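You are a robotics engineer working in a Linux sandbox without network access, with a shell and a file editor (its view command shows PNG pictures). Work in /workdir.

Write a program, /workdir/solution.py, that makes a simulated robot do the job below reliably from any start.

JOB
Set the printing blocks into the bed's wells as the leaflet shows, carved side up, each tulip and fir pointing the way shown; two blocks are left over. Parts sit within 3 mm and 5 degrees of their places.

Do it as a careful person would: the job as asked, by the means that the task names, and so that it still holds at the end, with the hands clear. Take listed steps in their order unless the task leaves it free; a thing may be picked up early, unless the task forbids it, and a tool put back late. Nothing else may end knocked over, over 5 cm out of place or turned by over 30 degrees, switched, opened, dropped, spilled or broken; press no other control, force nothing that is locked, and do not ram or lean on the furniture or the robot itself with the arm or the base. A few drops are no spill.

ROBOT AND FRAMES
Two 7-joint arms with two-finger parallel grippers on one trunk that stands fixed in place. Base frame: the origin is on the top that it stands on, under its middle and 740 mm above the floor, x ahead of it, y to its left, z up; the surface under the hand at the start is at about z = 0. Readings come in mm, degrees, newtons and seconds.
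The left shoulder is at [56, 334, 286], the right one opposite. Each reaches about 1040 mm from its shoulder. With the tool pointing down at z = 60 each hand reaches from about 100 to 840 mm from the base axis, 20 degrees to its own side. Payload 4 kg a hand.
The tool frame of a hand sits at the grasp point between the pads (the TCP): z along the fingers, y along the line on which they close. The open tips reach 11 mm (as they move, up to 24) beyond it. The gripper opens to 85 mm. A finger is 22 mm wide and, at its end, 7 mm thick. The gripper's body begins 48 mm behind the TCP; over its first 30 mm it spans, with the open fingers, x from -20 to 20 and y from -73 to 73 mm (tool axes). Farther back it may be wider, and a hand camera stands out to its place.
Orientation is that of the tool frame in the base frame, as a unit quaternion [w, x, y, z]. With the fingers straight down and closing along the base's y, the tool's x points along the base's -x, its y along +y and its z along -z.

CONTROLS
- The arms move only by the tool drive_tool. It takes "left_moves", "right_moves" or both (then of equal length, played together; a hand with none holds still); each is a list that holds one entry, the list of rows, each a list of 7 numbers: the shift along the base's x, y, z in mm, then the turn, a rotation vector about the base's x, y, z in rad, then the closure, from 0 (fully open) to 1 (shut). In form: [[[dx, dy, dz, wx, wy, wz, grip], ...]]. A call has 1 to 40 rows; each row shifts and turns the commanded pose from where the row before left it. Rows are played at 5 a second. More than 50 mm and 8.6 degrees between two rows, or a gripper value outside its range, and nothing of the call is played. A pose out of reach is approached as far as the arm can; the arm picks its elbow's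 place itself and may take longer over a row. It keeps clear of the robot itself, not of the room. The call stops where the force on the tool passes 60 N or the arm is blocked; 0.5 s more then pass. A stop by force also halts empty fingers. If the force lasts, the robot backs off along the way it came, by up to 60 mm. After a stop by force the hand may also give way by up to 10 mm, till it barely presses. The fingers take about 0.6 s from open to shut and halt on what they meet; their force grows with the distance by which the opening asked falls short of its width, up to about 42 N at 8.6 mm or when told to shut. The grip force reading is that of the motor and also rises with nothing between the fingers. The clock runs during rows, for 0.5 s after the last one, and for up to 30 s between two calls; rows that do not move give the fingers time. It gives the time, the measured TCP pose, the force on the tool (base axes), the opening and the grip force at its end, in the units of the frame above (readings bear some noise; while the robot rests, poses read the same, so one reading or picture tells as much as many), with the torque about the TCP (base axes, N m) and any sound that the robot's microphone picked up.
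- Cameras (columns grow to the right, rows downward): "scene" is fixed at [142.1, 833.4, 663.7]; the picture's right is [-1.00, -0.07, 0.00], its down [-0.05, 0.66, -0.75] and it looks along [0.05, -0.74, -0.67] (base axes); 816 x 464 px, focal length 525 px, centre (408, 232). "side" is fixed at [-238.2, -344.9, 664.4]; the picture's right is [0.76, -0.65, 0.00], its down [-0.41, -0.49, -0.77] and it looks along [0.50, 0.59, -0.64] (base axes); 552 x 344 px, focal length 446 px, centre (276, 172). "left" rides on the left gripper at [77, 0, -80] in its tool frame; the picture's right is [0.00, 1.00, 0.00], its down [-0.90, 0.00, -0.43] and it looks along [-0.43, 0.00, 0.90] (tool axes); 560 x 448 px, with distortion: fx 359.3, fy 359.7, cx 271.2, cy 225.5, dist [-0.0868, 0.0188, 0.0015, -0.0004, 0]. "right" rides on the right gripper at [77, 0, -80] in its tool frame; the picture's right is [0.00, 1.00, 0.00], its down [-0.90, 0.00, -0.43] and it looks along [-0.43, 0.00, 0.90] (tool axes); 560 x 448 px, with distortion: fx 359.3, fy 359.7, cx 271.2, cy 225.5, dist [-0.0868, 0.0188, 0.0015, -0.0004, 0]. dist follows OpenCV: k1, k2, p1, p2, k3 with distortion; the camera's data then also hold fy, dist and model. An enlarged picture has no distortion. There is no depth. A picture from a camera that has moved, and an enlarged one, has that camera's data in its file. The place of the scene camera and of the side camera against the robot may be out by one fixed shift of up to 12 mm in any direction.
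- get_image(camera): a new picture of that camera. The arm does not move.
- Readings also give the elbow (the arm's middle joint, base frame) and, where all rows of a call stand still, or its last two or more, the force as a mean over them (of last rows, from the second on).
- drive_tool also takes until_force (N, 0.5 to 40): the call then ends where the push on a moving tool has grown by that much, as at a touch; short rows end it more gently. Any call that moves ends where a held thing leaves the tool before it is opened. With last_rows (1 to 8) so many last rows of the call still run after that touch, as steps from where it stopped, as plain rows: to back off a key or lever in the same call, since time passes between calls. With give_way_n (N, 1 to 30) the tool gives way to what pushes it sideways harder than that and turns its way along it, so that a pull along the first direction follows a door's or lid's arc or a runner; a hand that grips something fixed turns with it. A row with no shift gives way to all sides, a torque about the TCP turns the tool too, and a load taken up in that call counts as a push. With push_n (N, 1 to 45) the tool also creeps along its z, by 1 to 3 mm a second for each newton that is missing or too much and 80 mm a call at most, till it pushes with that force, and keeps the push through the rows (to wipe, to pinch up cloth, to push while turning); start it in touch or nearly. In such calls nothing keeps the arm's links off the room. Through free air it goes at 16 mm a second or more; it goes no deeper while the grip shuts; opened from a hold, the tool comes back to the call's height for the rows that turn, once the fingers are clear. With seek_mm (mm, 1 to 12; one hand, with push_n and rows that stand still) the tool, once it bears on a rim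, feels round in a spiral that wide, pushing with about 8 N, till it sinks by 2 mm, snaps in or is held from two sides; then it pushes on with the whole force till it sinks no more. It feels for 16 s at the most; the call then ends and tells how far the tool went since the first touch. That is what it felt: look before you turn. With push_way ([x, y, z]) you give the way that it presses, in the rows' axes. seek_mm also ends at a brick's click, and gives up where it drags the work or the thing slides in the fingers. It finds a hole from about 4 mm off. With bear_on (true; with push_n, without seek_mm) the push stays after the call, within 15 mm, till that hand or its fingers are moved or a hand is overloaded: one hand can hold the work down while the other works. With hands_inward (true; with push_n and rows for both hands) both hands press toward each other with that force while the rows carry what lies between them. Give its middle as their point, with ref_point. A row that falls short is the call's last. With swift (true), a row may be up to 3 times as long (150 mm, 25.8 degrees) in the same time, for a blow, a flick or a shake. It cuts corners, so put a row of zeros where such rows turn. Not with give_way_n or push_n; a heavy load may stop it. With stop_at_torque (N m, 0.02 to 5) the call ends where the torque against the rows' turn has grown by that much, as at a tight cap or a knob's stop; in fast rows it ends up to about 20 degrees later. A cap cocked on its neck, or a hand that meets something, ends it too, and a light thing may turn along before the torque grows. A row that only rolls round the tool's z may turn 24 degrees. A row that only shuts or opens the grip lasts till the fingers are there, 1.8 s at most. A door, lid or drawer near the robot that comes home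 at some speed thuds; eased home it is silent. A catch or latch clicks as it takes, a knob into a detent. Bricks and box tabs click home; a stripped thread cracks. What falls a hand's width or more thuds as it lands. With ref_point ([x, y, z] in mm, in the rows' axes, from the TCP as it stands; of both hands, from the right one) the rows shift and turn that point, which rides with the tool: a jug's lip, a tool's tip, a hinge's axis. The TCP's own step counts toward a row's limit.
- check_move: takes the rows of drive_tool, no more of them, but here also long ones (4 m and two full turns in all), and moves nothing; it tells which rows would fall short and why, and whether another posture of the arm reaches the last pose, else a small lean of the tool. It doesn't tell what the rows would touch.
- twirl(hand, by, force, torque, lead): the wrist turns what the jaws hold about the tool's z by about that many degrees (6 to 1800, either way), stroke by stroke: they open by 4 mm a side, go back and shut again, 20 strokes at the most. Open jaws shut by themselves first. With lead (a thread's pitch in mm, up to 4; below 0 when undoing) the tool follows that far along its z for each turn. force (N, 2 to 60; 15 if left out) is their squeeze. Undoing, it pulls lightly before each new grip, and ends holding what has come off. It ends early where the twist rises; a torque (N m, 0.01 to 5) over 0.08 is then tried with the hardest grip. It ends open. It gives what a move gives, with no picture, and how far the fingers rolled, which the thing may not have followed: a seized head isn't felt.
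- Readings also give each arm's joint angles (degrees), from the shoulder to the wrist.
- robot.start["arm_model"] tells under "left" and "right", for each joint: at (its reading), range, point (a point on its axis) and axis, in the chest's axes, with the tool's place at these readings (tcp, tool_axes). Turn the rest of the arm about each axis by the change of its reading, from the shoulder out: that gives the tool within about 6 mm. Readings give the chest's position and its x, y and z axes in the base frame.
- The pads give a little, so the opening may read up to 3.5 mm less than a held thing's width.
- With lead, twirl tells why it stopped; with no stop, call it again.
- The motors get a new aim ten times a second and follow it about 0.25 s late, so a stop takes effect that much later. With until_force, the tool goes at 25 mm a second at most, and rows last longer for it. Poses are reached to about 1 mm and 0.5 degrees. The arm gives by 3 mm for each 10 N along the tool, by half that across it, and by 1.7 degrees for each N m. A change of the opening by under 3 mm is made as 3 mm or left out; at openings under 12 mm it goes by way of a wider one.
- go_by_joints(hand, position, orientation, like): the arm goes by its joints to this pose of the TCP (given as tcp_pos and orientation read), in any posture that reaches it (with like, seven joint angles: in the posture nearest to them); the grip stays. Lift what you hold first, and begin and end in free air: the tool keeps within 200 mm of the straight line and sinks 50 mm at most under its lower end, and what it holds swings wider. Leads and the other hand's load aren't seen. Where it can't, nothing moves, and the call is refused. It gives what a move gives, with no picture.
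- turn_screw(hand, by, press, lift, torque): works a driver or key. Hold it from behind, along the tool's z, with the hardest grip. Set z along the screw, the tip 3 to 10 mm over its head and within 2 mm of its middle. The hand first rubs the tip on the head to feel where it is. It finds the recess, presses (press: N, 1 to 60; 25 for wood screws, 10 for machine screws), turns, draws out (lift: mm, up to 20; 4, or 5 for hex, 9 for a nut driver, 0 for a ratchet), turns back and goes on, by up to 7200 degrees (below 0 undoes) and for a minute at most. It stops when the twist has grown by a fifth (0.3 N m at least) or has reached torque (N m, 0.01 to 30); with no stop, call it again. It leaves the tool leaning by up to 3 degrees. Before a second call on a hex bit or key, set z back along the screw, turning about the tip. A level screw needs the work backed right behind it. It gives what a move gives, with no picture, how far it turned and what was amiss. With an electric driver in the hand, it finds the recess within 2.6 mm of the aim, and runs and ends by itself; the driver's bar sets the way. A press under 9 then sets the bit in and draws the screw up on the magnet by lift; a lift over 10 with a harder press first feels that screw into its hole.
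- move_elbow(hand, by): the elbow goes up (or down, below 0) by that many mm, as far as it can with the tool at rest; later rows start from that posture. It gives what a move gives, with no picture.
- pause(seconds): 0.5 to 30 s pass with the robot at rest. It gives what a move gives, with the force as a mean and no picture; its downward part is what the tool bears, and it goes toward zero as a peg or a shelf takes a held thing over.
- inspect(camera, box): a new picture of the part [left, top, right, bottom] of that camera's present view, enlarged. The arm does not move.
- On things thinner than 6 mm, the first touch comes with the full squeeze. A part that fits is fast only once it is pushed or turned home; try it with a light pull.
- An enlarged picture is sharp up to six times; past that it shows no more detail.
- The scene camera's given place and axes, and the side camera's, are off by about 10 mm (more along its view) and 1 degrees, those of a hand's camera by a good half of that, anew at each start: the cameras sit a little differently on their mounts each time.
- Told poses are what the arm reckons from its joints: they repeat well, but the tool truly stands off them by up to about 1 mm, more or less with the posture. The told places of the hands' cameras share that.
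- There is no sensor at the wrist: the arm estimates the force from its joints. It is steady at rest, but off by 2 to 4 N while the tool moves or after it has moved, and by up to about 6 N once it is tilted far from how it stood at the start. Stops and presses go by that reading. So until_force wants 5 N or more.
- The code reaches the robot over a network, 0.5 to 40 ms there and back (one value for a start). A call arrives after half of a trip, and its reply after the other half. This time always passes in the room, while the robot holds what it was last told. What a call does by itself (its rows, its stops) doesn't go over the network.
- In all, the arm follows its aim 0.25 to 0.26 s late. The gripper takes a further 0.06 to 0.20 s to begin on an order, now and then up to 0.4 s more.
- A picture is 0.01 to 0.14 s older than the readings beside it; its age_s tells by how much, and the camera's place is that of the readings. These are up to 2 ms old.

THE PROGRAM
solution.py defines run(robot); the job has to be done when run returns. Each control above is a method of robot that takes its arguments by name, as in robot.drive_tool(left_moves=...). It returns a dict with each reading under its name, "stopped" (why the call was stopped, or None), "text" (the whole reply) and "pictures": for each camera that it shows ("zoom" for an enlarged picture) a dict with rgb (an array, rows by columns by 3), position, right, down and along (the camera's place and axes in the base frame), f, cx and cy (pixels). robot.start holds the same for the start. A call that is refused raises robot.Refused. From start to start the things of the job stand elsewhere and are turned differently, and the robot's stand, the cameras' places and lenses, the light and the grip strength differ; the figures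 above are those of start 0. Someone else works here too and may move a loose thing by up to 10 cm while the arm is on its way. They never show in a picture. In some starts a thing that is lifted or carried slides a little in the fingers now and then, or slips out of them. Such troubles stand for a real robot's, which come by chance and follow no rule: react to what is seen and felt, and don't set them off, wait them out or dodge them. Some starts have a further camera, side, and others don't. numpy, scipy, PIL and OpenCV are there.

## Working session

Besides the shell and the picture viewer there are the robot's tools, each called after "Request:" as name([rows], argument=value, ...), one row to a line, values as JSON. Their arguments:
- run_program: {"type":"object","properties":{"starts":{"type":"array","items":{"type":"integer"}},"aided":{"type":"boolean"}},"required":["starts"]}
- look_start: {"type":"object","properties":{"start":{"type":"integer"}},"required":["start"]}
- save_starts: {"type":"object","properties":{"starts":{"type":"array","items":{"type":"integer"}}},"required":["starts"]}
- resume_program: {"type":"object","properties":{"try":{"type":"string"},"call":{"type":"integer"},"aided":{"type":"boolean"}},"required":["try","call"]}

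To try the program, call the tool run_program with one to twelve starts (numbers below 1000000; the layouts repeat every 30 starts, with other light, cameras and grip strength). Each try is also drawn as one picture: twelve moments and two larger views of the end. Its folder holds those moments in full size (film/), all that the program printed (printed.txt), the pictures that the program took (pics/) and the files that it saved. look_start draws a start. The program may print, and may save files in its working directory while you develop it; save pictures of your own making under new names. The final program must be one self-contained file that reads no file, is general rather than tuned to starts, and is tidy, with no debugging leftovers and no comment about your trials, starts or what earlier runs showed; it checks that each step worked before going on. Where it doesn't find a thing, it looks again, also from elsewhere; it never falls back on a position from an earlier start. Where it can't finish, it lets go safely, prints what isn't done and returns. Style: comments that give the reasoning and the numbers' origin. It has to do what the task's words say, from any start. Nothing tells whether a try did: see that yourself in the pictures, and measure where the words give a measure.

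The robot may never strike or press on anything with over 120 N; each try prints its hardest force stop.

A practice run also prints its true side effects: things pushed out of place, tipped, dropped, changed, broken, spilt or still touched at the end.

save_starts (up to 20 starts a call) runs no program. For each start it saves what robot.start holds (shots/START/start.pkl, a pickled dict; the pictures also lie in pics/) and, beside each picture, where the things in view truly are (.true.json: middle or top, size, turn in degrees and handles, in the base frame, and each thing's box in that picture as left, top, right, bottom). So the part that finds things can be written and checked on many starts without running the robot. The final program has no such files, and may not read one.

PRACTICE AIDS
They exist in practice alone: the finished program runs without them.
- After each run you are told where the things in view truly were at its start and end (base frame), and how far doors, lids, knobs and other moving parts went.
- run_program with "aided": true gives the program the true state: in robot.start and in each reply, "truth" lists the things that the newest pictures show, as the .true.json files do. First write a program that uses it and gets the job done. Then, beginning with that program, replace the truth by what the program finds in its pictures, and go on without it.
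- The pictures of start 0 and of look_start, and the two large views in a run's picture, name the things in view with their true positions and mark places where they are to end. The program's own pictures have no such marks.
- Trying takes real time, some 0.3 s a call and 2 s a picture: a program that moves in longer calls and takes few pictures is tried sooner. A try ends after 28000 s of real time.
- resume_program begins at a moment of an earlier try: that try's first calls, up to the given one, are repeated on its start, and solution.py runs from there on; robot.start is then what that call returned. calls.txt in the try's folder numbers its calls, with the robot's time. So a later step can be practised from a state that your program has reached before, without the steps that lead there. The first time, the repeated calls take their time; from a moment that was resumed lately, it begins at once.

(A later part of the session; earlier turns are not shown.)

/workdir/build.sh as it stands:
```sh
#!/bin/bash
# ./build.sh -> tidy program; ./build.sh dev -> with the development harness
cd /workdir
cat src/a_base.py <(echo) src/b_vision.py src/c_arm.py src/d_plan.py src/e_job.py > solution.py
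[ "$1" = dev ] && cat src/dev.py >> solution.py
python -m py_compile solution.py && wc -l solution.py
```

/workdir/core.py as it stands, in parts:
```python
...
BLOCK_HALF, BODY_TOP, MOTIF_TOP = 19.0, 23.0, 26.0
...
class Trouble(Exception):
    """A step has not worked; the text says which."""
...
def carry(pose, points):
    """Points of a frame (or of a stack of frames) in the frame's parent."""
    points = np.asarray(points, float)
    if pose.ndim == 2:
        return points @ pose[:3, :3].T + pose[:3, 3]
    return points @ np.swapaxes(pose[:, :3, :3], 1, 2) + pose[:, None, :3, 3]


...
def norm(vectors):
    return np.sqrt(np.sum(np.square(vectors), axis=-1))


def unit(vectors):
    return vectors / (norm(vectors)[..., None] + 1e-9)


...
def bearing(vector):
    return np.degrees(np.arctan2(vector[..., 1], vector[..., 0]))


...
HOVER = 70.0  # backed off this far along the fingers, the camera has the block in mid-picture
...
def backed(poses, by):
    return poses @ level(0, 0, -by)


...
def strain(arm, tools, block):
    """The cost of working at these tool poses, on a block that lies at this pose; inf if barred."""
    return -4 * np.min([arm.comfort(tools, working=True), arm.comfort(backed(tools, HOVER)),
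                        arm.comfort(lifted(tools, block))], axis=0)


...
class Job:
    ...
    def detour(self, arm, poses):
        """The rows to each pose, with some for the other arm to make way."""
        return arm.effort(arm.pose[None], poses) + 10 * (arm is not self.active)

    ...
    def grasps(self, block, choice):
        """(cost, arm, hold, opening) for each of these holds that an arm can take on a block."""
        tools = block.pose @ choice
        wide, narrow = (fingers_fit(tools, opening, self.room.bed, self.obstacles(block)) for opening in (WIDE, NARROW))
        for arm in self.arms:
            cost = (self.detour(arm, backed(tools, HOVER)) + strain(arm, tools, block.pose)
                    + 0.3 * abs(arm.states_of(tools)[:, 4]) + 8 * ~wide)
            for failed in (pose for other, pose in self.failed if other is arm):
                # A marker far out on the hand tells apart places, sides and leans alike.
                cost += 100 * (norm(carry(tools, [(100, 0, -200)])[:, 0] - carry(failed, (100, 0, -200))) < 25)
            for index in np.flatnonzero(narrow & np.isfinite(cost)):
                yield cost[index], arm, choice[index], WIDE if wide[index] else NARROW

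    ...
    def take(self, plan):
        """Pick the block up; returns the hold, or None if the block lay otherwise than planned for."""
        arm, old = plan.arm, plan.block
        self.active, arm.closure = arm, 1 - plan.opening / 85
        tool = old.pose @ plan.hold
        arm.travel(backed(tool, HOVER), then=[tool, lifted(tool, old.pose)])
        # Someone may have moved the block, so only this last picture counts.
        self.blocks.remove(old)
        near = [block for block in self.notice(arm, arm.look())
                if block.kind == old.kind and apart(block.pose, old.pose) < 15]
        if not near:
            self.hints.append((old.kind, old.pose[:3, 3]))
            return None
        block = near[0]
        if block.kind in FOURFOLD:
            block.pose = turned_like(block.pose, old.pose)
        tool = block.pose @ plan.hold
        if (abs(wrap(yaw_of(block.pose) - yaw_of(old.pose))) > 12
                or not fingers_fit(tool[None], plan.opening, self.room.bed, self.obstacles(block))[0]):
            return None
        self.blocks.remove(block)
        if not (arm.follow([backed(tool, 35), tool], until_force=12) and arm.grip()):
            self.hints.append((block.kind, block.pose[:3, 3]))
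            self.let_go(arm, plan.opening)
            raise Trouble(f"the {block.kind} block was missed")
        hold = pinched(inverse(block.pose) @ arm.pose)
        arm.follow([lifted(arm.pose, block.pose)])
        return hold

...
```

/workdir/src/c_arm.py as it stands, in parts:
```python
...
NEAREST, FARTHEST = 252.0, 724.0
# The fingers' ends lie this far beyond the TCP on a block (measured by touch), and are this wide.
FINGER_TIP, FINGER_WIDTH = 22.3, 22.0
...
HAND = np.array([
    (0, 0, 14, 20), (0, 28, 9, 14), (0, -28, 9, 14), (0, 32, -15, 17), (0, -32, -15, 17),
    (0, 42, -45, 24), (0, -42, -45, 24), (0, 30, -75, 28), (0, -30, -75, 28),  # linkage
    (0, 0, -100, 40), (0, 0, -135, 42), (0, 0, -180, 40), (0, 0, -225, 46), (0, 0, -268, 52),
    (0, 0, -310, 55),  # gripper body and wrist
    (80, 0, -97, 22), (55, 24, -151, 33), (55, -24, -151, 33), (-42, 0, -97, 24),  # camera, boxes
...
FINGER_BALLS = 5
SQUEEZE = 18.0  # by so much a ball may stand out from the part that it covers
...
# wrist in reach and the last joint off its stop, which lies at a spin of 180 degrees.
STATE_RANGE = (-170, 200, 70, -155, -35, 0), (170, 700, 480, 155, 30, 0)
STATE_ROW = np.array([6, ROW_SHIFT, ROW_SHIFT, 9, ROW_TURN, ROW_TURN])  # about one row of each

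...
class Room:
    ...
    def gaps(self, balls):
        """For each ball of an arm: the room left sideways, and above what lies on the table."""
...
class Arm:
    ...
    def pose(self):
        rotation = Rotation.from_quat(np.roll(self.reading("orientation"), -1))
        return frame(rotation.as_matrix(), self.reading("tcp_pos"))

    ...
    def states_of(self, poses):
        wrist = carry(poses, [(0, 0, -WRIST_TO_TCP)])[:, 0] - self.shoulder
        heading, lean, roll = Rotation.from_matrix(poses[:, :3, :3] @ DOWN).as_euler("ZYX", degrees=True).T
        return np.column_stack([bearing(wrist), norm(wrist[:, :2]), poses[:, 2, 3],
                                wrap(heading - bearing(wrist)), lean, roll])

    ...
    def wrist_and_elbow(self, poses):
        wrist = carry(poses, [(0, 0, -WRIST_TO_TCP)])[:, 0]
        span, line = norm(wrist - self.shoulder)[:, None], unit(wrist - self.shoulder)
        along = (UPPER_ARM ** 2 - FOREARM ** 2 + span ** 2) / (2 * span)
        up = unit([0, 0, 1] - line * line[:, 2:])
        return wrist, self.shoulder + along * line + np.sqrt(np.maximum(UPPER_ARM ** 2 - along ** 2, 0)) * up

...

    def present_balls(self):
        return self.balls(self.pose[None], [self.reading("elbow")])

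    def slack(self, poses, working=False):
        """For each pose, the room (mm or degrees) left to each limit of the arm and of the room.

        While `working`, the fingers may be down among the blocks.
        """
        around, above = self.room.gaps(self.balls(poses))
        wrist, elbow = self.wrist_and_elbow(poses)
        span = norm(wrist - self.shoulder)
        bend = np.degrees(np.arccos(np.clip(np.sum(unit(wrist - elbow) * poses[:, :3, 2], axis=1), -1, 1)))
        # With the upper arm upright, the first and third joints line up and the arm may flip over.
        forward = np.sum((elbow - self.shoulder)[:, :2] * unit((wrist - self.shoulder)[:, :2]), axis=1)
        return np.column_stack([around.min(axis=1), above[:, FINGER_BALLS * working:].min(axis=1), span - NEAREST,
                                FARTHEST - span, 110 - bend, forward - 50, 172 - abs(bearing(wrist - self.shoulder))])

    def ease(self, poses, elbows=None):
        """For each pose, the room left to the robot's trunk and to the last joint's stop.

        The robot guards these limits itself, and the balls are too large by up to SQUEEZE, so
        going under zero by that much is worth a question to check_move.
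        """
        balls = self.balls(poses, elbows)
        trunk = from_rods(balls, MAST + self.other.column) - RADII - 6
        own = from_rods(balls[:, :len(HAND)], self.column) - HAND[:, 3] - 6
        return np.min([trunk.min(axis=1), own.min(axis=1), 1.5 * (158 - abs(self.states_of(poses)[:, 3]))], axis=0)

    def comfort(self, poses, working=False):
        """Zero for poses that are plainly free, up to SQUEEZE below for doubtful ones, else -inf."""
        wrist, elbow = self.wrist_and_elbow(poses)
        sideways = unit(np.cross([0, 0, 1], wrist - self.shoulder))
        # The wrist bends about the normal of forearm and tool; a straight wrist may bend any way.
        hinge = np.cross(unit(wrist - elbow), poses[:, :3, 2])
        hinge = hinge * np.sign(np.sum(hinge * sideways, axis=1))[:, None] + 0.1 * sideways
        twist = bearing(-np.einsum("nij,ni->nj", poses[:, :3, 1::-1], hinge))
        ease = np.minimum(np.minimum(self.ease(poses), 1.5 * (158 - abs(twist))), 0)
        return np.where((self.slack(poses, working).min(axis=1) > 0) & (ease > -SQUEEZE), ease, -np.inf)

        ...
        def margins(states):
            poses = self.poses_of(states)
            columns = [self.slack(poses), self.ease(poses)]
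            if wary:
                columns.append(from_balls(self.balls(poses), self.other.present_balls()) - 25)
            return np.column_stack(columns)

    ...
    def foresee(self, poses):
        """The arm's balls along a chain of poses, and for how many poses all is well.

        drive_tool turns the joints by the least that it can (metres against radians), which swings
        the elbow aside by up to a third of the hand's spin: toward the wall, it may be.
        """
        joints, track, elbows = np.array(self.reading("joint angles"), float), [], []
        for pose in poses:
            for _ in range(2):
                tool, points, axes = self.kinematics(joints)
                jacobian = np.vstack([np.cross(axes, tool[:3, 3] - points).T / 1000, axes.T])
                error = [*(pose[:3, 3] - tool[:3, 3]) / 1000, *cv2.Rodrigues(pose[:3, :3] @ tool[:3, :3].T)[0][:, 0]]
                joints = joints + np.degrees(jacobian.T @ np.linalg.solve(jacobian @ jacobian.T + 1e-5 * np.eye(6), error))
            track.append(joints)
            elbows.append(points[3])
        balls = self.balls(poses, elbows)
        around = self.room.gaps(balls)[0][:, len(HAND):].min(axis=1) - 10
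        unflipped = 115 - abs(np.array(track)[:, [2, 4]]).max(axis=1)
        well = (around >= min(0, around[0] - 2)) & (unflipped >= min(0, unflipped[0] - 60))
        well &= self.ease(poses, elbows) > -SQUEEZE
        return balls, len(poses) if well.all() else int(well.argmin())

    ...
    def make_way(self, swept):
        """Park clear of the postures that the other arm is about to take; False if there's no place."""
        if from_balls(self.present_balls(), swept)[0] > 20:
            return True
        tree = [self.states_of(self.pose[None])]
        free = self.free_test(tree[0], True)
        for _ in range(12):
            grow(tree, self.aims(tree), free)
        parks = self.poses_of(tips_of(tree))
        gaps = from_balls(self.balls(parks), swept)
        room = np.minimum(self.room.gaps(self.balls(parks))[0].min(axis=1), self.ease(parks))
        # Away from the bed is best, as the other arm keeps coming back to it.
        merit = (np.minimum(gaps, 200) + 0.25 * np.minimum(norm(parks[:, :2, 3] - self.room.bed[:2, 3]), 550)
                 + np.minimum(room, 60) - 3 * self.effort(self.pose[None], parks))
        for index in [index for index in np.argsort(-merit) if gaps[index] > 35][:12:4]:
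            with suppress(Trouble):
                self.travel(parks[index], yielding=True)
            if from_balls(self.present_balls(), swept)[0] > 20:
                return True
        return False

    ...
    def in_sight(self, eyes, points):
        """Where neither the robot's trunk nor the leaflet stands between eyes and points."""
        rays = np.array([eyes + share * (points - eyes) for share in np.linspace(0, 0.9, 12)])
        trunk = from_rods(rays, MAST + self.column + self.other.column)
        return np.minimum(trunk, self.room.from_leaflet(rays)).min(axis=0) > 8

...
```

```bash
cd /workdir && python - <<'E'
s=open('src/c_arm.py').read()
old=s[s.index("        span = norm(wrist - self.shoulder)\n        bend ="):s.index("    def ease(")]
new='''        span, outward = norm(wrist - self.shoulder), unit((wrist - self.shoulder) * [1, 1, 0])
        bend = np.degrees(np.arccos(np.clip(np.sum(unit(wrist - elbow) * poses[:, :3, 2], axis=1), -1, 1)))
        # Two joints line up, and the arm may flip over, where the upper arm stands upright and
        # where the wrist straightens. So the one has to lean forward and the other to bend inward.
        forward = np.sum((elbow - self.shoulder) * outward, axis=1)
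        inward = np.degrees(np.sum(self.hinge(poses) * np.cross([0, 0, 1], outward), axis=1))
        return np.column_stack([around.min(axis=1), above[:, FINGER_BALLS * working:].min(axis=1), span - NEAREST,
                                FARTHEST - span, 110 - bend, forward - 50, inward - 5, 165 - abs(bearing(outward))])

'''
s=s.replace(old,new)
s=s.replace('''    def present_balls(self):
''','''    def hinge(self, poses):
        """The axis about which the wrist bends, times the sine of that bend."""
        wrist, elbow = self.wrist_and_elbow(poses)
        return np.cross(unit(wrist - elbow), poses[:, :3, 2])

    def present_balls(self):
''')
old=s[s.index("        wrist, elbow = self.wrist_and_elbow(poses)\n        sideways"):s.index("        return np.where((self.slack(poses, working)")]
s=s.replace(old,'''        twist = bearing(-np.einsum("nij,ni->nj", poses[:, :3, 1::-1], self.hinge(poses)))  # of the last joint
        ease = np.minimum(np.minimum(self.ease(poses), 1.5 * (158 - abs(twist))), 0)
''')
old=s[s.index("        around = self.room.gaps(balls)[0][:, len(HAND):]"):s.index("        return balls, len(poses) if well.all()")]
s=s.replace(old,'''        margins = np.column_stack([self.room.gaps(balls)[0][:, len(HAND):].min(axis=1) - 10,
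                                   self.ease(poses, elbows) + SQUEEZE, JOINT_BOUNDS - np.abs(track)])
        well = np.all(margins >= np.minimum(margins[0] - 2, 0), axis=1)
''')
s=s.replace('''STATE_RANGE = (-170, 200, 70, -155, -35, 0), (170, 700, 480, 155, 30, 0)
''','''STATE_RANGE = (-160, 200, 70, -155, -35, 0), (160, 700, 480, 155, 30, 0)
''')
s=s.replace('''# The fingers' ends lie''','''# The joints' ranges, with the third and the fifth kept short of a flip.
JOINT_BOUNDS = np.array([172, 124, 115, 146, 115, 116, 173])
# The fingers' ends lie''')
open('src/c_arm.py','w').write(s)
s=open('src/e_job.py').read()
s=s.replace('''            cost = (self.detour(arm, backed(tools, HOVER)) + strain(arm, tools, block.pose)
                    + 0.3 * abs(arm.states_of(tools)[:, 4]) + 8 * ~wide)
''','''            hovers = backed(tools, HOVER)
            hidden = ~arm.in_sight((hovers @ arm.eye)[:, :3, 3], carry(block.pose, (0, 0, MOTIF_TOP)))
            cost = (self.detour(arm, hovers) + strain(arm, tools, block.pose)
                    + 0.3 * abs(arm.states_of(tools)[:, 4]) + 8 * ~wide + 80 * hidden)
''')
s=s.replace('''            self.hints.append((old.kind, old.pose[:3, 3]))
            return None
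''','''            self.hints.append((old.kind, old.pose[:3, 3]))
            raise Trouble(f"the {old.kind} block was not seen in its place")
''')
open('src/e_job.py','w').write(s)
E
cat > fa.sh <<'E'
#!/bin/bash
./build.sh && cp solution.py core.py
timeout 570 python fake.py $(seq 0 2 29) > f1.txt 2>&1 & timeout 570 python fake.py $(seq 1 2 29) > f2.txt 2>&1; wait; cat f1.txt f2.txt | sort -n | cut -c1-260
E
chmod +x fa.sh; ./fa.sh
```

```text
1628 solution.py
0 OK  sim 232 cpu 18 calls 135 checks 41 noway 0 {'room': 24, 'arms': 85, 'swivel': 39} [] [] 0
1 OK  sim 225 cpu 15 calls 126 checks 41 noway 0 {'room': 56, 'arms': 45, 'swivel': 41} [] [] 0
2 OK  sim 239 cpu 18 calls 126 checks 39 noway 0 {'room': 2, 'arms': 48, 'swivel': 44} [] [] 0
3 OK  sim 236 cpu 17 calls 128 checks 40 noway 0 {'room': 6, 'arms': 93, 'swivel': 50} [] [] 0
4 OK  sim 255 cpu 17 calls 129 checks 39 noway 0 {'room': -1, 'arms': 22, 'swivel': 47} [] [] 0
5 OK  sim 205 cpu 15 calls 121 checks 36 noway 1 {'room': 56, 'arms': 18, 'swivel': 33} [] ['Trying another way, as the right arm found no way.'] 1
6 OK  sim 242 cpu 17 calls 133 checks 40 noway 1 {'room': 2, 'arms': 12, 'swivel': 46} [] [] 0
7 OK  sim 219 cpu 15 calls 125 checks 40 noway 0 {'room': 14, 'arms': 36, 'swivel': 42} [] [] 0
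8 OK  sim 233 cpu 15 calls 128 checks 40 noway 0 {'room': 41, 'arms': 35, 'swivel': 45} [] [] 0
9 OK  sim 225 cpu 15 calls 127 checks 39 noway 0 {'room': 7, 'arms': 49, 'swivel': 45} [] [] 0
10 OK  sim 259 cpu 20 calls 132 checks 44 noway 0 {'room': 13, 'arms': 31, 'swivel': 44} [] [] 0
11 OK  sim 224 cpu 16 calls 125 checks 40 noway 0 {'room': 0, 'arms': 75, 'swivel': 47} [] [] 0
12 OK  sim 207 cpu 15 calls 123 checks 37 noway 0 {'room': 12, 'arms': 22, 'swivel': 41} [] [] 0
13 OK  sim 231 cpu 15 calls 127 checks 40 noway 0 {'room': 29, 'arms': 41, 'swivel': 39} [] [] 0
14 OK  sim 287 cpu 21 calls 144 checks 46 noway 0 {'room': 14, 'arms': 17, 'swivel': 44} [] [] 0
15 OK  sim 212 cpu 14 calls 122 checks 36 noway 0 {'room': 16, 'arms': 23, 'swivel': 45} [] [] 0
16 OK  sim 237 cpu 15 calls 127 checks 39 noway 0 {'room': 15, 'arms': 22, 'swivel': 52} [] [] 0
17 OK  sim 270 cpu 20 calls 138 checks 44 noway 0 {'room': 4, 'arms': 28, 'swivel': 35} [] [] 0
18 OK  sim 219 cpu 14 calls 126 checks 39 noway 0 {'room': 14, 'arms': 44, 'swivel': 49} [] [] 0
19 OK  sim 253 cpu 20 calls 145 checks 44 noway 0 {'room': 20, 'arms': 36, 'swivel': 41} [] [] 0
20 OK  sim 246 cpu 20 calls 135 checks 44 noway 0 {'room': 9, 'arms': 32, 'swivel': 42} [] [] 0
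21 OK  sim 238 cpu 17 calls 128 checks 42 noway 0 {'room': 45, 'arms': 55, 'swivel': 42} [] [] 0
22 OK  sim 239 cpu 16 calls 133 checks 41 noway 0 {'room': 0, 'arms': 25, 'swivel': 41} [] [] 0
23 OK  sim 274 cpu 22 calls 148 checks 46 noway 0 {'room': 14, 'arms': 50, 'swivel': 57} [] [] 0
24 OK  sim 221 cpu 18 calls 126 checks 40 noway 0 {'room': 2, 'arms': 23, 'swivel': 42} [] [] 0
25 OK  sim 251 cpu 17 calls 127 checks 41 noway 0 {'room': 39, 'arms': 33, 'swivel': 54} ['joints'] [] 0
26 OK  sim 220 cpu 17 calls 124 checks 37 noway 0 {'room': 16, 'arms': 22, 'swivel': 48} [] [] 0
27 OK  sim 254 cpu 18 calls 130 checks 41 noway 1 {'room': 6, 'arms': 41, 'swivel': 54} [] [] 0
28 OK  sim 245 cpu 18 calls 127 checks 42 noway 0 {'room': 7, 'arms': 49, 'swivel': 44} [] [] 0
29 OK  sim 218 cpu 17 calls 124 checks 38 noway 1 {'room': 14, 'arms': 17, 'swivel': 42} [] ['Trying another way, as the left arm found no way.'] 1
```

```bash
cd /workdir && awk '$1>=405 && $1<=472' runs/009_start20/dev.txt | cut -c1-250; grep -E "measure_held|fit_bed" runs/009_start20/dev.txt | cut -c1-120
```

```text
 405.1   #209 drive left 21  [-389.8   69.3  379.1] q [140  31 -22  53  12  98  -7] F [ 0  2 -1] w 85.3  
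 405.1   #210 CHECK (row 19: the arm would meet the robot's body; short by 5.0 mm and 2.0 degrees; no clear posture reaches the last pose from here; it does with the tool turned by [15.0, 0.0, 0.0] degrees about the base
 405.1   #211 CHECK (row 19: the arm would meet the robot's body; short by 4.0 mm and 2.0 degrees; another posture of the arm reaches the last pose)
 405.1 travel TROUBLE the right arm found no way
 405.1 take TROUBLE the right arm found no way
 405.1 plan_for well 8 tulip cost 115 right from (-99.1 -53.6 -0.0 y-88.7 t0.0) to (240.0 30.0 0.0 y-150.0 t0.0) st [124. 280.  29. -33.  -8.   0.] open 56
 405.1 travel TROUBLE the right arm found no way
 405.1 take TROUBLE the right arm found no way
 405.1 plan_for well 8 tulip cost 129 right from (-99.1 -53.6 -0.0 y-88.7 t0.0) to (311.8 -223.0 12.0 y135.1 t0.0) st [127. 261.  35. 144.  12.  -0.] open 56
 414.8   #213 drive right 22  [122.4 -82.1 125.1] q [ 49  17 -36 132  20  40  13] F [ 1 -1  0] w 55.8  
 419.7   #214 drive right 22  [-98.9 -71.9 103.2] q [ 81  31 -64 138  67  40  74] F [0 0 0] w 55.8  
 419.7   #215 pic57 right
 419.7 notice t(-99.0 -54.1 0.0 y-88.5 t0.0) | known 6 hints []
 423.2   #216 drive right 4 {'until_force': 12} [-98.5 -57.   35. ] q [ 90  43 -51 140  92  40  53] F [0 0 0] w 55.8  
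 424.8   #217 drive right 1  [-98.3 -57.   34.8] q [ 91  43 -51 140  92  40  53] F [0 0 0] w 38.1  
 426.1   #218 drive right 4  [-99.1 -58.   91.3] q [ 83  33 -59 136  70  39  73] F [ 0  1 -2] w 38.1  
 433.4   #220 drive right 32  [ 310.  -219.9   90.9] q [ 15  22 -28 138  48  30  51] F [1 0 0] w 38.1  
 433.4   #221 pic58 right
 433.4 measure_held change [ 1.1  0.1 -0.2 -0.   0.1 -0. ]
 433.4 fit_bed count 15 moved (0.0 0.0 0.0 y-0.0 t0.0)
 434.6   #222 drive right 3  [ 310.2 -221.5   62.6] q [ 20  26 -21 140  58  25  40] F [ 0 -2  0] w 38.1  
 435.9   #223 drive right 3 {'until_force': 20} [ 311.4 -222.1   55.3] q [ 21  28 -20 140  60  24  38] F [0 0 0] w 38.1 STOP row 3 (right hand): the force on the tool changed by as much as was a 
 438.8   #224 drive right 12 {'push_n': 12} [ 311.  -221.9   52.4] q [ 22  28 -18 140  63  23  36] F [-1 -2 11] w 38.1  
 446.8   #225 drive right 3 {'push_n': 10, 'seek_mm': 4} [ 309.3 -222.4   51.3] q [ 26  27 -13 143  72  19  26] F [-1  0  1] w 38.1 STOP row 3 (right hand): it sank and bears again, or is held from two side [-1.9, -0.6, -1.1]
 447.9   #226 drive right 3  [ 309.7 -222.3   87.6] q [ 17  21 -24 140  52  26  46] F [ 0 -2 -1] w 38.1  
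 447.9 set_in TROUBLE the block did not go into its well
 449.7   #228 drive right 6  [ 417.4 -328.4   90.2] q [-11  26 -25 128  47  30  81] F [0 0 0] w 38.1  
 450.8   #229 drive right 3  [ 418.1 -327.7   70.1] q [ -8  29 -22 129  52  26  77] F [-1 -1  1] w 38.1  
 453.0   #230 drive right 3 {'until_force': 8} [ 417.6 -327.8   37.6] q [ -1  33 -13 130  62  20  66] F [ 0 -1  1] w 38.1 STOP row 3 (right hand): the force on the tool changed by as much as was a 
 453.9   #231 drive right 1  [ 417.5 -327.8   37.5] q [ -1  33 -13 130  62  20  66] F [ 0 -1  1] w 55.8  
 455.2   #232 drive right 4  [ 407.5 -316.7  106.1] q [-11  24 -28 128  44  32  82] F [-1 -1 -1] w 55.8  
 455.2   #233 pic59 right
 455.2 notice t(419.0 -329.4 0.0 y134.3 t0.0) f(372.3 -425.7 0.0 y41.3 t0.0) | known 6 hints []
 455.2 plan_for well 8 tulip cost 4 right from (419.0 -329.4 0.0 y134.3 t0.0) to (311.8 -223.0 12.0 y135.1 t0.0) st [  0. 359.  33. 134.  -0.   0.] open 56
 456.9   #235 drive right 4  [ 418.7 -329.5  103.7] q [-28  30 -38 119  29  40 105] F [0 0 0] w 55.8  
 456.9   #236 pic60 right
 456.9 notice t(418.8 -329.1 0.0 y134.4 t0.0) f(372.0 -425.4 0.0 y41.4 t0.0) | known 6 hints []
 460.4   #237 drive right 4 {'until_force': 12} [ 419.2 -329.3   33. ] q [-20  38 -28 122  39  28  97] F [ 0 -1  1] w 55.8  
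 461.9   #238 drive right 1  [ 419.3 -329.3   33.1] q [-20  38 -28 122  39  28  97] F [ 0 -1  1] w 38.1  
 463.2   #239 drive right 4  [ 419.4 -329.1   88.8] q [-27  32 -37 120  31  38 103] F [-1 -1 -1] w 38.1  
 465.0   #241 drive right 6  [ 311.2 -223.9   89.4] q [ -6  24 -37 135  30  29  80] F [ 1 -1 -1] w 38.1  
 465.0   #242 pic61 right
 465.0 measure_held change [-0.4  0.1  0.1 -0.  -0.  -0.1]
 465.0 fit_bed count 11 moved (-0.1 0.2 0.0 y-0.0 t0.0)
 466.2   #243 drive right 3  [ 311.9 -222.9   59.9] q [  1  28 -29 136  37  23  73] F [0 0 0] w 38.1  
 467.5   #244 drive right 3 {'until_force': 20} [ 312.4 -222.9   45.1] q [  3  31 -26 137  41  20  71] F [ 0 -2 14] w 38.1  
 468.8   #245 drive right 1  [ 312.3 -222.9   45.1] q [  3  31 -26 137  41  20  71] F [ 0 -1  0] w 46.9  
 470.1   #246 drive right 4  [ 312.7 -222.8  112. ] q [-11  21 -42 132  26  34  85] F [ 0  0 -1] w 46.9  
 470.1   #247 pic62 right
 470.1 sits_in 8 True share 0.91 err [ 0.2 -0.2  0.2  0.5  0.4  0.1]
 470.1 notice  | known 5 hints []
 470.1 plan_for well 9 fir cost 28 right from (372.0 -425.4 0.0 y41.4 t0.0) to (410.8 -203.1 12.0 y-134.9 t0.0) st [-17. 326.  33. 148.   0.   0.] open 56
  14.8 fit_bed count 1283 moved (5.0 -1.4 0.0 y0.3 t0.0)
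  99.8 fit_bed count 1255 moved (1.1 0.1 0.0 y0.3 t0.0)
 216.6 fit_bed count 1171 moved (-5.2 -6.6 0.0 y0.3 t0.0)
 251.9 measure_held change [-0.3  0.   0.1  0.  -0.   0. ]
 251.9 fit_bed count 57 moved (-0.4 -0.4 0.0 y-0.0 t0.0)
 268.5 measure_held change [ 0.1  0.1  0.   0.  -0.   0. ]
 268.5 fit_bed count 74 moved (-0.2 -0.5 0.0 y-0.0 t0.0)
 287.5 measure_held change [ 0.5 -0.1  0.1 -0.  -0.   0.1]
 287.5 fit_bed count 91 moved (-0.1 -0.4 0.0 y-0.0 t0.0)
 304.0 measure_held change [ 0.1  0.4  0.3 -0.  -0.   0. ]
 304.0 fit_bed count 72 moved (-0.2 -0.3 0.0 y-0.0 t0.0)
 321.4 measure_held change [-1.3 -0.1 -0.2 -0.   0.1  0.1]
 321.4 fit_bed count 46 moved (-0.0 0.0 0.0 y-0.0 t0.0)
 338.9 measure_held change [ 0.1  0.7  0.1 -0.  -0.   0. ]
 338.9 fit_bed count 80 moved (-0.3 -0.0 0.0 y-0.0 t0.0)
 355.1 measure_held change [ 0.1  0.3  0.1 -0.1  0.  -0. ]
 355.1 fit_bed count 42 moved (-0.3 -0.0 0.0 y-0.0 t0.0)
 378.9 measure_held change [ 0.8  0.1 -3.8 -0.  -0.1 -0. ]
 378.9 fit_bed count 102 moved (-0.0 0.1 0.0 y0.0 t0.0)
 433.4 measure_held change [ 1.1  0.1 -0.2 -0.   0.1 -0. ]
 433.4 fit_bed count 15 moved (0.0 0.0 0.0 y-0.0 t0.0)
 465.0 measure_held change [-0.4  0.1  0.1 -0.  -0.  -0.1]
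 465.0 fit_bed count 11 moved (-0.1 0.2 0.0 y-0.0 t0.0)
 484.8 measure_held change [-0.1  1.1 -3.2  0.4  0.1  0.2]
 484.8 fit_bed count 42 moved (-0.1 0.0 0.0 y-0.0 t0.0)
```

```bash
cd /workdir && sed -i 's/swept)\[0\] > 20:/swept)[0] > 30:/; s/if gaps\[index\] > 35\]/if gaps[index] > 45]/' src/c_arm.py && grep -n "swept)\[0\]\|gaps\[index\]" src/c_arm.py && ./build.sh dev
```

```text
382:        if from_balls(self.present_balls(), swept)[0] > 30:
394:        for index in [index for index in np.argsort(-merit) if gaps[index] > 45][:12:4]:
397:            if from_balls(self.present_balls(), swept)[0] > 30:
1705 solution.py
```

Request:
run_program(starts=[1,7,10,28,12,2,16,27])

```text
start 1: the program ran to its end; ended at 275 s after 217 calls; force stops 0; side effects: none; picture: runs/010_start1/film.png
truly, at the start (base frame, mm): tulip block middle [40.0, 164.0, 13.0], turned 75.0 degrees; rosette block middle [326.0, 49.0, 13.0], turned -34.0 degrees; tulip block middle [620.0, 287.0, 13.0], turned 4.0 degrees; fir block middle [104.0, 245.0, 13.0], turned -95.0 degrees; fir block middle [245.0, -23.0, 13.0], turned 54.0 degrees; rosette block middle [268.0, 122.0, 13.0], turned -76.0 degrees; rosette block middle [365.0, 485.0, 13.0], turned 46.0 degrees; tulip block middle [151.0, 149.0, 13.0], turned -86.0 degrees; tulip block middle [477.0, 578.0, 13.0], turned -50.0 degrees; fir block middle [205.0, 192.0, 13.0], turned -51.0 degrees; rosette block middle [640.0, 399.0, 13.0], turned -38.0 degrees; fir block middle [553.0, 504.0, 13.0], turned 115.0 degrees; leaflet middle [593.0, 9.0, 133.0], turned -144.0 degrees; lozenge block middle [514.0, 377.0, 13.0], turned 50.0 degrees; lozenge block middle [565.0, 428.0, 13.0], turned 46.0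 degrees
truly, at the end (base frame, mm): tulip block middle [383.0, 215.0, 25.0], turned 135.0 degrees; rosette block middle [423.0, 175.0, 25.0], turned -45.0 degrees; tulip block middle [422.0, 333.0, 25.0], turned 45.0 degrees; fir block middle [284.0, 235.0, 25.0], turned -135.0 degrees; fir block middle [363.0, 155.0, 25.0], turned 45.0 degrees; rosette block middle [362.0, 313.0, 25.0], turned -45.0 degrees; rosette block middle [461.0, 293.0, 25.0], turned 45.0 degrees; tulip block middle [343.0, 254.0, 25.0], turned -45.0 degrees; tulip block middle [502.0, 254.0, 25.0], turned -135.0 degrees; fir block middle [442.0, 234.0, 25.0], turned -45.0 degrees; rosette block middle [323.0, 195.0, 25.0], turned -45.0 degrees; fir block middle [402.0, 274.0, 25.0], turned 135.0 degrees; leaflet middle [593.0, 9.0, 133.0], turned -144.0 degrees; lozenge block middle [514.0, 377.0, 13.0], turned 50.0 degrees; lozenge block middle [565.0, 428.0, 13.0], turned 46.0 degrees
Trying another way, as the right arm found no way.
All twelve blocks sit in their wells.
sim 275 s, real 470 s, calls 217, pics 48

start 7: the program ran to its end; ended at 343 s after 257 calls; force stops 0; side effects: none; picture: runs/010_start7/film.png
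truly, at the start (base frame, mm): tulip block middle [624.0, -525.0, 13.0], turned -178.0 degrees; rosette block middle [552.0, -209.0, 13.0], turned 62.0 degrees; tulip block middle [242.0, -8.0, 13.0], turned 109.0 degrees; fir block middle [383.0, -437.0, 13.0], turned -60.0 degrees; fir block middle [530.0, -280.0, 13.0], turned 132.0 degrees; rosette block middle [448.0, -299.0, 13.0], turned 56.0 degrees; rosette block middle [97.0, -197.0, 13.0], turned 103.0 degrees; tulip block middle [410.0, -368.0, 13.0], turned 23.0 degrees; tulip block middle [-36.0, -127.0, 13.0], turned -84.0 degrees; fir block middle [294.0, -372.0, 13.0], turned 29.0 degrees; rosette block middle [294.0, 52.0, 13.0], turned -155.0 degrees; fir block middle [61.0, -128.0, 13.0], turned 149.0 degrees; leaflet middle [496.0, 93.0, 133.0], turned -42.0 degrees; lozenge block middle [189.0, -52.0, 13.0], turned 140.0 degrees
truly, at the end (base frame, mm): tulip block middle [312.0, -223.0, 25.0], turned 45.0 degrees; rosette block middle [391.0, -144.0, 25.0], turned 45.0 degrees; tulip block middle [312.0, -65.0, 25.0], turned -45.0 degrees; fir block middle [292.0, -164.0, 25.0], turned -135.0 degrees; fir block middle [410.0, -203.0, 25.0], turned 135.0 degrees; rosette block middle [252.0, -203.0, 25.0], turned 45.0 degrees; rosette block middle [372.0, -243.0, 25.0], turned 135.0 degrees; tulip block middle [351.0, -183.0, 25.0], turned -135.0 degrees; tulip block middle [233.0, -143.0, 25.0], turned 135.0 degrees; fir block middle [332.0, -124.0, 25.0], turned 45.0 degrees; rosette block middle [272.0, -105.0, 25.0], turned -135.0 degrees; fir block middle [332.0, -283.0, 25.0], turned -45.0 degrees; leaflet middle [496.0, 93.0, 133.0], turned -42.0 degrees; lozenge block middle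 [189.0, -52.0, 13.0], turned 140.0 degrees; lozenge block middle [138.0, -1.0, 13.0], turned 136.0 degrees
Trying another way, as the tulip block was not seen in its place.
Trying another way, as the tulip block was not seen in its place.
Trying another way, as the tulip block was not seen in its place.
All twelve blocks sit in their wells.
sim 343 s, real 557 s, calls 257, pics 60

start 10: the program ran to its end; ended at 322 s after 224 calls; force stops 0; side effects: none; picture: runs/010_start10/film.png
truly, at the start (base frame, mm): tulip block middle [300.0, -512.0, 13.0], turned 4.0 degrees; rosette block middle [506.0, -261.0, 13.0], turned 53.0 degrees; tulip block middle [262.0, -5.0, 13.0], turned 130.0 degrees; fir block middle [330.0, -380.0, 13.0], turned -23.0 degrees; fir block middle [601.0, -306.0, 13.0], turned 123.0 degrees; rosette block middle [452.0, -311.0, 13.0], turned 59.0 degrees; rosette block middle [170.0, -237.0, 13.0], turned 113.0 degrees; tulip block middle [414.0, -409.0, 13.0], turned 137.0 degrees; tulip block middle [-46.0, -85.0, 13.0], turned 168.0 degrees; fir block middle [213.0, -359.0, 13.0], turned 12.0 degrees; rosette block middle [121.0, 91.0, 13.0], turned -41.0 degrees; fir block middle [74.0, -77.0, 13.0], turned 111.0 degrees; leaflet middle [510.0, 28.0, 133.0], turned -64.0 degrees; lozenge block middle [189.0, -52.0, 13.0], turned 140.0 degrees; lozenge block middle [138.0, -1.0, 13.0], turned 136.0 degrees
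truly, at the end (base frame, mm): tulip block middle [311.0, -64.0, 25.0], turned -45.0 degrees; rosette block middle [371.0, -242.0, 25.0], turned 45.0 degrees; tulip block middle [232.0, -144.0, 25.0], turned 135.0 degrees; fir block middle [331.0, -124.0, 25.0], turned 45.0 degrees; fir block middle [331.0, -282.0, 25.0], turned -45.0 degrees; rosette block middle [391.0, -144.0, 25.0], turned 45.0 degrees; rosette block middle [253.0, -203.0, 25.0], turned 135.0 degrees; tulip block middle [352.0, -183.0, 25.0], turned -135.0 degrees; tulip block middle [311.0, -223.0, 25.0], turned 44.0 degrees; fir block middle [292.0, -163.0, 25.0], turned -135.0 degrees; rosette block middle [273.0, -104.0, 25.0], turned -45.0 degrees; fir block middle [411.0, -203.0, 25.0], turned 135.0 degrees; lozenge block middle [189.0, -52.0, 13.0], turned 140.0 degrees; lozenge block middle [138.0, -1.0, 13.0], turned 136.0 degrees; linen cop middle [233.0, 474.0, 75.0], turned 85.0 degrees; leaflet middle [510.0, 28.0, 133.0], turned -64.0 degrees
Trying another way, as the fir block was missed.
All twelve blocks sit in their wells.
sim 322 s, real 542 s, calls 224, pics 49

start 28: the program ran to its end; ended at 331 s after 243 calls; force stops 0; side effects: none; picture: runs/010_start28/film.png
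truly, at the start (base frame, mm): tulip block middle [226.0, -609.0, 13.0], turned 135.0 degrees; rosette block middle [482.0, -294.0, 13.0], turned 83.0 degrees; tulip block middle [204.0, -37.0, 13.0], turned 108.0 degrees; fir block middle [274.0, -518.0, 13.0], turned -30.0 degrees; fir block middle [509.0, -371.0, 13.0], turned 144.0 degrees; rosette block middle [426.0, -331.0, 13.0], turned 55.0 degrees; rosette block middle [13.0, -254.0, 13.0], turned 99.0 degrees; tulip block middle [377.0, -509.0, 13.0], turned -37.0 degrees; tulip block middle [-68.0, -171.0, 13.0], turned 80.0 degrees; fir block middle [346.0, -437.0, 13.0], turned 23.0 degrees; rosette block middle [157.0, 58.0, 13.0], turned 150.0 degrees; fir block middle [27.0, -130.0, 13.0], turned 56.0 degrees; leaflet middle [470.0, -32.0, 133.0], turned -38.0 degrees
truly, at the end (base frame, mm): tulip block middle [241.0, -293.0, 25.0], turned 45.0 degrees; rosette block middle [321.0, -214.0, 25.0], turned 135.0 degrees; tulip block middle [241.0, -135.0, 25.0], turned -45.0 degrees; fir block middle [261.0, -353.0, 25.0], turned -45.0 degrees; fir block middle [340.0, -273.0, 25.0], turned 135.0 degrees; rosette block middle [181.0, -274.0, 25.0], turned 45.0 degrees; rosette block middle [300.0, -313.0, 25.0], turned 135.0 degrees; tulip block middle [281.0, -254.0, 25.0], turned -135.0 degrees; tulip block middle [162.0, -215.0, 25.0], turned 135.0 degrees; fir block middle [221.0, -234.0, 25.0], turned -135.0 degrees; rosette block middle [201.0, -175.0, 25.0], turned 135.0 degrees; fir block middle [261.0, -195.0, 25.0], turned 45.0 degrees; lozenge block middle [118.0, -122.0, 13.0], turned 140.0 degrees; lozenge block middle [67.0, -71.0, 13.0], turned 136.0 degrees; linen cop middle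 [163.0, 403.0, 75.0], turned 85.0 degrees; leaflet middle [470.0, -32.0, 133.0], turned -38.0 degrees
Trying another way, as the left arm found no way.
All twelve blocks sit in their wells.
sim 331 s, real 571 s, calls 243, pics 52

start 12: the program ran to its end; ended at 319 s after 250 calls; force stops 0; side effects: none; picture: runs/010_start12/film.png
truly, at the start (base frame, mm): tulip block middle [109.0, -41.0, 13.0], turned -178.0 degrees; rosette block middle [327.0, 62.0, 13.0], turned -33.0 degrees; tulip block middle [578.0, 299.0, 13.0], turned -4.0 degrees; fir block middle [186.0, 245.0, 13.0], turned -106.0 degrees; fir block middle [268.0, 10.0, 13.0], turned 29.0 degrees; rosette block middle [242.0, 112.0, 13.0], turned -54.0 degrees; rosette block middle [334.0, 411.0, 13.0], turned 180.0 degrees; tulip block middle [171.0, 17.0, 13.0], turned 160.0 degrees; tulip block middle [470.0, 547.0, 13.0], turned 119.0 degrees; fir block middle [190.0, 158.0, 13.0], turned -37.0 degrees; rosette block middle [621.0, 380.0, 13.0], turned -161.0 degrees; fir block middle [328.0, 505.0, 13.0], turned -59.0 degrees; leaflet middle [574.0, 26.0, 133.0], turned -130.0 degrees; lozenge block middle [565.0, 428.0, 13.0], turned 46.0 degrees; lozenge block middle [514.0, 377.0, 13.0], turned 50.0 degrees
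truly, at the end (base frame, mm): tulip block middle [343.0, 254.0, 25.0], turned -45.0 degrees; rosette block middle [422.0, 175.0, 25.0], turned -45.0 degrees; tulip block middle [422.0, 333.0, 25.0], turned 45.0 degrees; fir block middle [284.0, 234.0, 25.0], turned -135.0 degrees; fir block middle [402.0, 274.0, 25.0], turned 135.0 degrees; rosette block middle [362.0, 313.0, 25.0], turned -45.0 degrees; rosette block middle [323.0, 195.0, 25.0], turned 135.0 degrees; tulip block middle [501.0, 254.0, 25.0], turned -135.0 degrees; tulip block middle [382.0, 215.0, 25.0], turned 135.0 degrees; fir block middle [362.0, 155.0, 25.0], turned 45.0 degrees; rosette block middle [461.0, 294.0, 25.0], turned -135.0 degrees; fir block middle [442.0, 234.0, 25.0], turned -45.0 degrees; lozenge block middle [514.0, 377.0, 13.0], turned 50.0 degrees; lozenge block middle [565.0, 428.0, 13.0], turned 46.0 degrees; leaflet middle [574.0, 26.0, 133.0], turned -130.0 degrees
Trying another way, as the rosette block was not seen in its place.
Trying another way, as the rosette block was not seen in its place.
Trying another way, as the block did not go into its well.
The fir block slipped out of the fingers; looking for it.
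All twelve blocks sit in their wells.
sim 319 s, real 552 s, calls 250, pics 55

start 2: the program ran to its end; ended at 308 s after 250 calls; force stops 0; side effects: none; picture: runs/010_start2/film.png
truly, at the start (base frame, mm): tulip block middle [93.0, -247.0, 13.0], turned -104.0 degrees; rosette block middle [399.0, -142.0, 13.0], turned -9.0 degrees; tulip block middle [397.0, 231.0, 13.0], turned -151.0 degrees; fir block middle [397.0, -240.0, 13.0], turned 123.0 degrees; rosette block middle [316.0, -124.0, 13.0], turned -26.0 degrees; rosette block middle [102.0, 134.0, 13.0], turned 104.0 degrees; tulip block middle [357.0, -308.0, 13.0], turned 143.0 degrees; tulip block middle [232.0, 388.0, 13.0], turned 119.0 degrees; fir block middle [170.0, -98.0, 13.0], turned -44.0 degrees; rosette block middle [399.0, 319.0, 13.0], turned 38.0 degrees; fir block middle [185.0, 280.0, 13.0], turned 57.0 degrees; leaflet middle [559.0, 39.0, 133.0], turned -87.0 degrees; sample ledger middle [660.0, -508.0, 30.0], turned -94.0 degrees; sample ledger middle [660.0, -515.0, 10.0], turned -94.0 degrees; lozenge block middle [297.0, 230.0, 13.0], turned 95.0 degrees; lozenge block middle [297.0, 302.0, 13.0], turned 91.0 degrees
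truly, at the end (base frame, mm): tulip block middle [319.0, 22.0, 25.0], turned 180.0 degrees; rosette block middle [235.0, 78.0, 25.0], turned 0.0 degrees; tulip block middle [375.0, 134.0, 25.0], turned -90.0 degrees; fir block middle [235.0, -34.0, 25.0], turned -90.0 degrees; fir block middle [291.0, 78.0, 25.0], turned -180.0 degrees; rosette block middle [319.0, 134.0, 25.0], turned 0.0 degrees; rosette block middle [291.0, -34.0, 25.0], turned 90.0 degrees; tulip block middle [263.0, 22.0, 25.0], turned 0.0 degrees; tulip block middle [263.0, 134.0, 25.0], turned 90.0 degrees; fir block middle [347.0, -34.0, 25.0], turned 90.0 degrees; rosette block middle [375.0, 22.0, 25.0], turned 0.0 degrees; fir block middle [347.0, 78.0, 25.0], turned 0.0 degrees; lozenge block middle [297.0, 230.0, 13.0], turned 95.0 degrees; lozenge block middle [297.0, 302.0, 13.0], turned 91.0 degrees; leaflet middle [559.0, 39.0, 133.0], turned -87.0 degrees
Trying another way, as the fir block was missed.
Trying another way, as the right arm found no way.
Trying another way, as the right arm found no way.
The tulip block slipped out of the fingers; looking for it.
Trying another way, as the held block is not as expected.
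All twelve blocks sit in their wells.
sim 308 s, real 523 s, calls 250, pics 54

start 16: the program ran to its end; ended at 341 s after 248 calls; force stops 0; side effects: none; picture: runs/010_start16/film.png
truly, at the start (base frame, mm): tulip block middle [130.0, -244.0, 13.0], turned -113.0 degrees; rosette block middle [403.0, -135.0, 13.0], turned -26.0 degrees; tulip block middle [416.0, 259.0, 13.0], turned -60.0 degrees; fir block middle [124.0, -81.0, 13.0], turned -66.0 degrees; fir block middle [380.0, -249.0, 13.0], turned 78.0 degrees; rosette block middle [332.0, -128.0, 13.0], turned -6.0 degrees; rosette block middle [182.0, 235.0, 13.0], turned 7.0 degrees; tulip block middle [228.0, -217.0, 13.0], turned 91.0 degrees; tulip block middle [181.0, 388.0, 13.0], turned 155.0 degrees; fir block middle [229.0, -155.0, 13.0], turned -88.0 degrees; rosette block middle [276.0, 395.0, 13.0], turned -136.0 degrees; fir block middle [43.0, 231.0, 13.0], turned 79.0 degrees; leaflet middle [587.0, 132.0, 133.0], turned -83.0 degrees; sample ledger middle [660.0, -508.0, 30.0], turned -94.0 degrees; sample ledger middle [660.0, -515.0, 10.0], turned -94.0 degrees; lozenge block middle [297.0, 230.0, 13.0], turned 95.0 degrees
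truly, at the end (base frame, mm): tulip block middle [263.0, 22.0, 25.0], turned 0.0 degrees; rosette block middle [375.0, 22.0, 25.0], turned 0.0 degrees; tulip block middle [375.0, 134.0, 25.0], turned -90.0 degrees; fir block middle [347.0, 78.0, 25.0], turned 0.0 degrees; fir block middle [291.0, 78.0, 25.0], turned -180.0 degrees; rosette block middle [235.0, 78.0, 25.0], turned 0.0 degrees; rosette block middle [319.0, 134.0, 25.0], turned 0.0 degrees; tulip block middle [319.0, 22.0, 25.0], turned -180.0 degrees; tulip block middle [263.0, 134.0, 25.0], turned 90.0 degrees; fir block middle [347.0, -34.0, 25.0], turned 90.0 degrees; rosette block middle [291.0, -34.0, 25.0], turned -90.0 degrees; fir block middle [235.0, -34.0, 25.0], turned -90.0 degrees; lozenge block middle [297.0, 230.0, 13.0], turned 95.0 degrees; leaflet middle [587.0, 132.0, 133.0], turned -83.0 degrees; lozenge block middle [297.0, 302.0, 13.0], turned 91.0 degrees
The fir block slipped out of the fingers; looking for it.
Trying another way, as the left arm found no way.
Trying another way, as the right arm found no way.
Trying another way, as the right arm found no way.
The fir block slipped out of the fingers; looking for it.
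All twelve blocks sit in their wells.
sim 341 s, real 580 s, calls 248, pics 51

start 27: the program ran to its end; ended at 378 s after 264 calls; force stops 0; side effects: none; picture: runs/010_start27/film.png
truly, at the start (base frame, mm): tulip block middle [22.0, -172.0, 13.0], turned 127.0 degrees; rosette block middle [469.0, -108.0, 13.0], turned 36.0 degrees; tulip block middle [385.0, 244.0, 13.0], turned -24.0 degrees; fir block middle [142.0, -183.0, 13.0], turned -62.0 degrees; fir block middle [398.0, -207.0, 13.0], turned 115.0 degrees; rosette block middle [375.0, -131.0, 13.0], turned -14.0 degrees; rosette block middle [86.0, 100.0, 13.0], turned -32.0 degrees; tulip block middle [308.0, -250.0, 13.0], turned 53.0 degrees; tulip block middle [229.0, 261.0, 13.0], turned -56.0 degrees; fir block middle [149.0, -41.0, 13.0], turned -26.0 degrees; rosette block middle [383.0, 328.0, 13.0], turned -156.0 degrees; fir block middle [52.0, 246.0, 13.0], turned -23.0 degrees; leaflet middle [577.0, 165.0, 133.0], turned -78.0 degrees
truly, at the end (base frame, mm): tulip block middle [263.0, 22.0, 25.0], turned 0.0 degrees; rosette block middle [375.0, 22.0, 25.0], turned 0.0 degrees; tulip block middle [263.0, 134.0, 25.0], turned 89.0 degrees; fir block middle [347.0, -34.0, 25.0], turned 90.0 degrees; fir block middle [291.0, 78.0, 25.0], turned 179.0 degrees; rosette block middle [235.0, 78.0, 25.0], turned -1.0 degrees; rosette block middle [319.0, 134.0, 25.0], turned 0.0 degrees; tulip block middle [319.0, 22.0, 25.0], turned 179.0 degrees; tulip block middle [375.0, 134.0, 25.0], turned -91.0 degrees; fir block middle [347.0, 78.0, 25.0], turned -1.0 degrees; rosette block middle [291.0, -34.0, 25.0], turned -180.0 degrees; fir block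 middle [235.0, -34.0, 25.0], turned -90.0 degrees; lozenge block middle [297.0, 230.0, 13.0], turned 95.0 degrees; leaflet middle [577.0, 165.0, 133.0], turned -78.0 degrees; lozenge block middle [297.0, 302.0, 13.0], turned 91.0 degrees
The rosette block slipped out of the fingers; looking for it.
Trying another way, as the block did not go into its well.
Trying another way, as the right arm found no way.
The fir block slipped out of the fingers; looking for it.
All twelve blocks sit in their wells.
sim 378 s, real 618 s, calls 264, pics 54
```

```bash
cd /workdir && ls runs/010_start27 && ls runs/010_start27/film | head -20 && cat runs/010_start27/printed.txt | tail -5; ls runs/010_start27/pics | head -8; head -c 600 runs/010_start27/calls.txt
```

```text
calls.txt
dev.txt
film
film.png
log.pkl
pics
printed.txt
solution.py
00_0s.png
01_20s.png
02_49s.png
03_69s.png
04_88s.png
05_113s.png
06_134s.png
07_168s.png
08_212s.png
09_255s.png
10_319s.png
11_378s.png
Trying another way, as the block did not go into its well.
Trying another way, as the right arm found no way.
The fir block slipped out of the fingers; looking for it.
All twelve blocks sit in their wells.
sim 378 s, real 618 s, calls 264, pics 54
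000_left.json
000_left.png
000_right.json
000_right.png
000_scene.json
000_scene.png
000_side.json
000_side.png
1 1.3 s check_move
2 4.3 s drive_tool
3 4.3 s get_image
4 4.4 s check_move
5 6.9 s drive_tool
6 6.9 s get_image
7 7.1 s check_move
8 8.7 s drive_tool
9 8.8 s get_image
10 8.9 s check_move
11 11.6 s drive_tool
12 11.7 s get_image
13 14.6 s move_elbow
14 15.3 s check_move
15 19.9 s drive_tool
16 19.9 s check_move
17 23.5 s drive_tool
18 23.5 s get_image
19 23.6 s check_move
20 25.9 s drive_tool
21 25.9 s get_image
22 28.3 s move_elbow
23 28.4 s check_move
24 30.2 s drive_tool
25 30.2 s get_image
26 30.3 s check_move
27 33.4 s drive_tool
28 33.4 s get_image
29 35.1 s check_move
30 41.8 s drive_to
```

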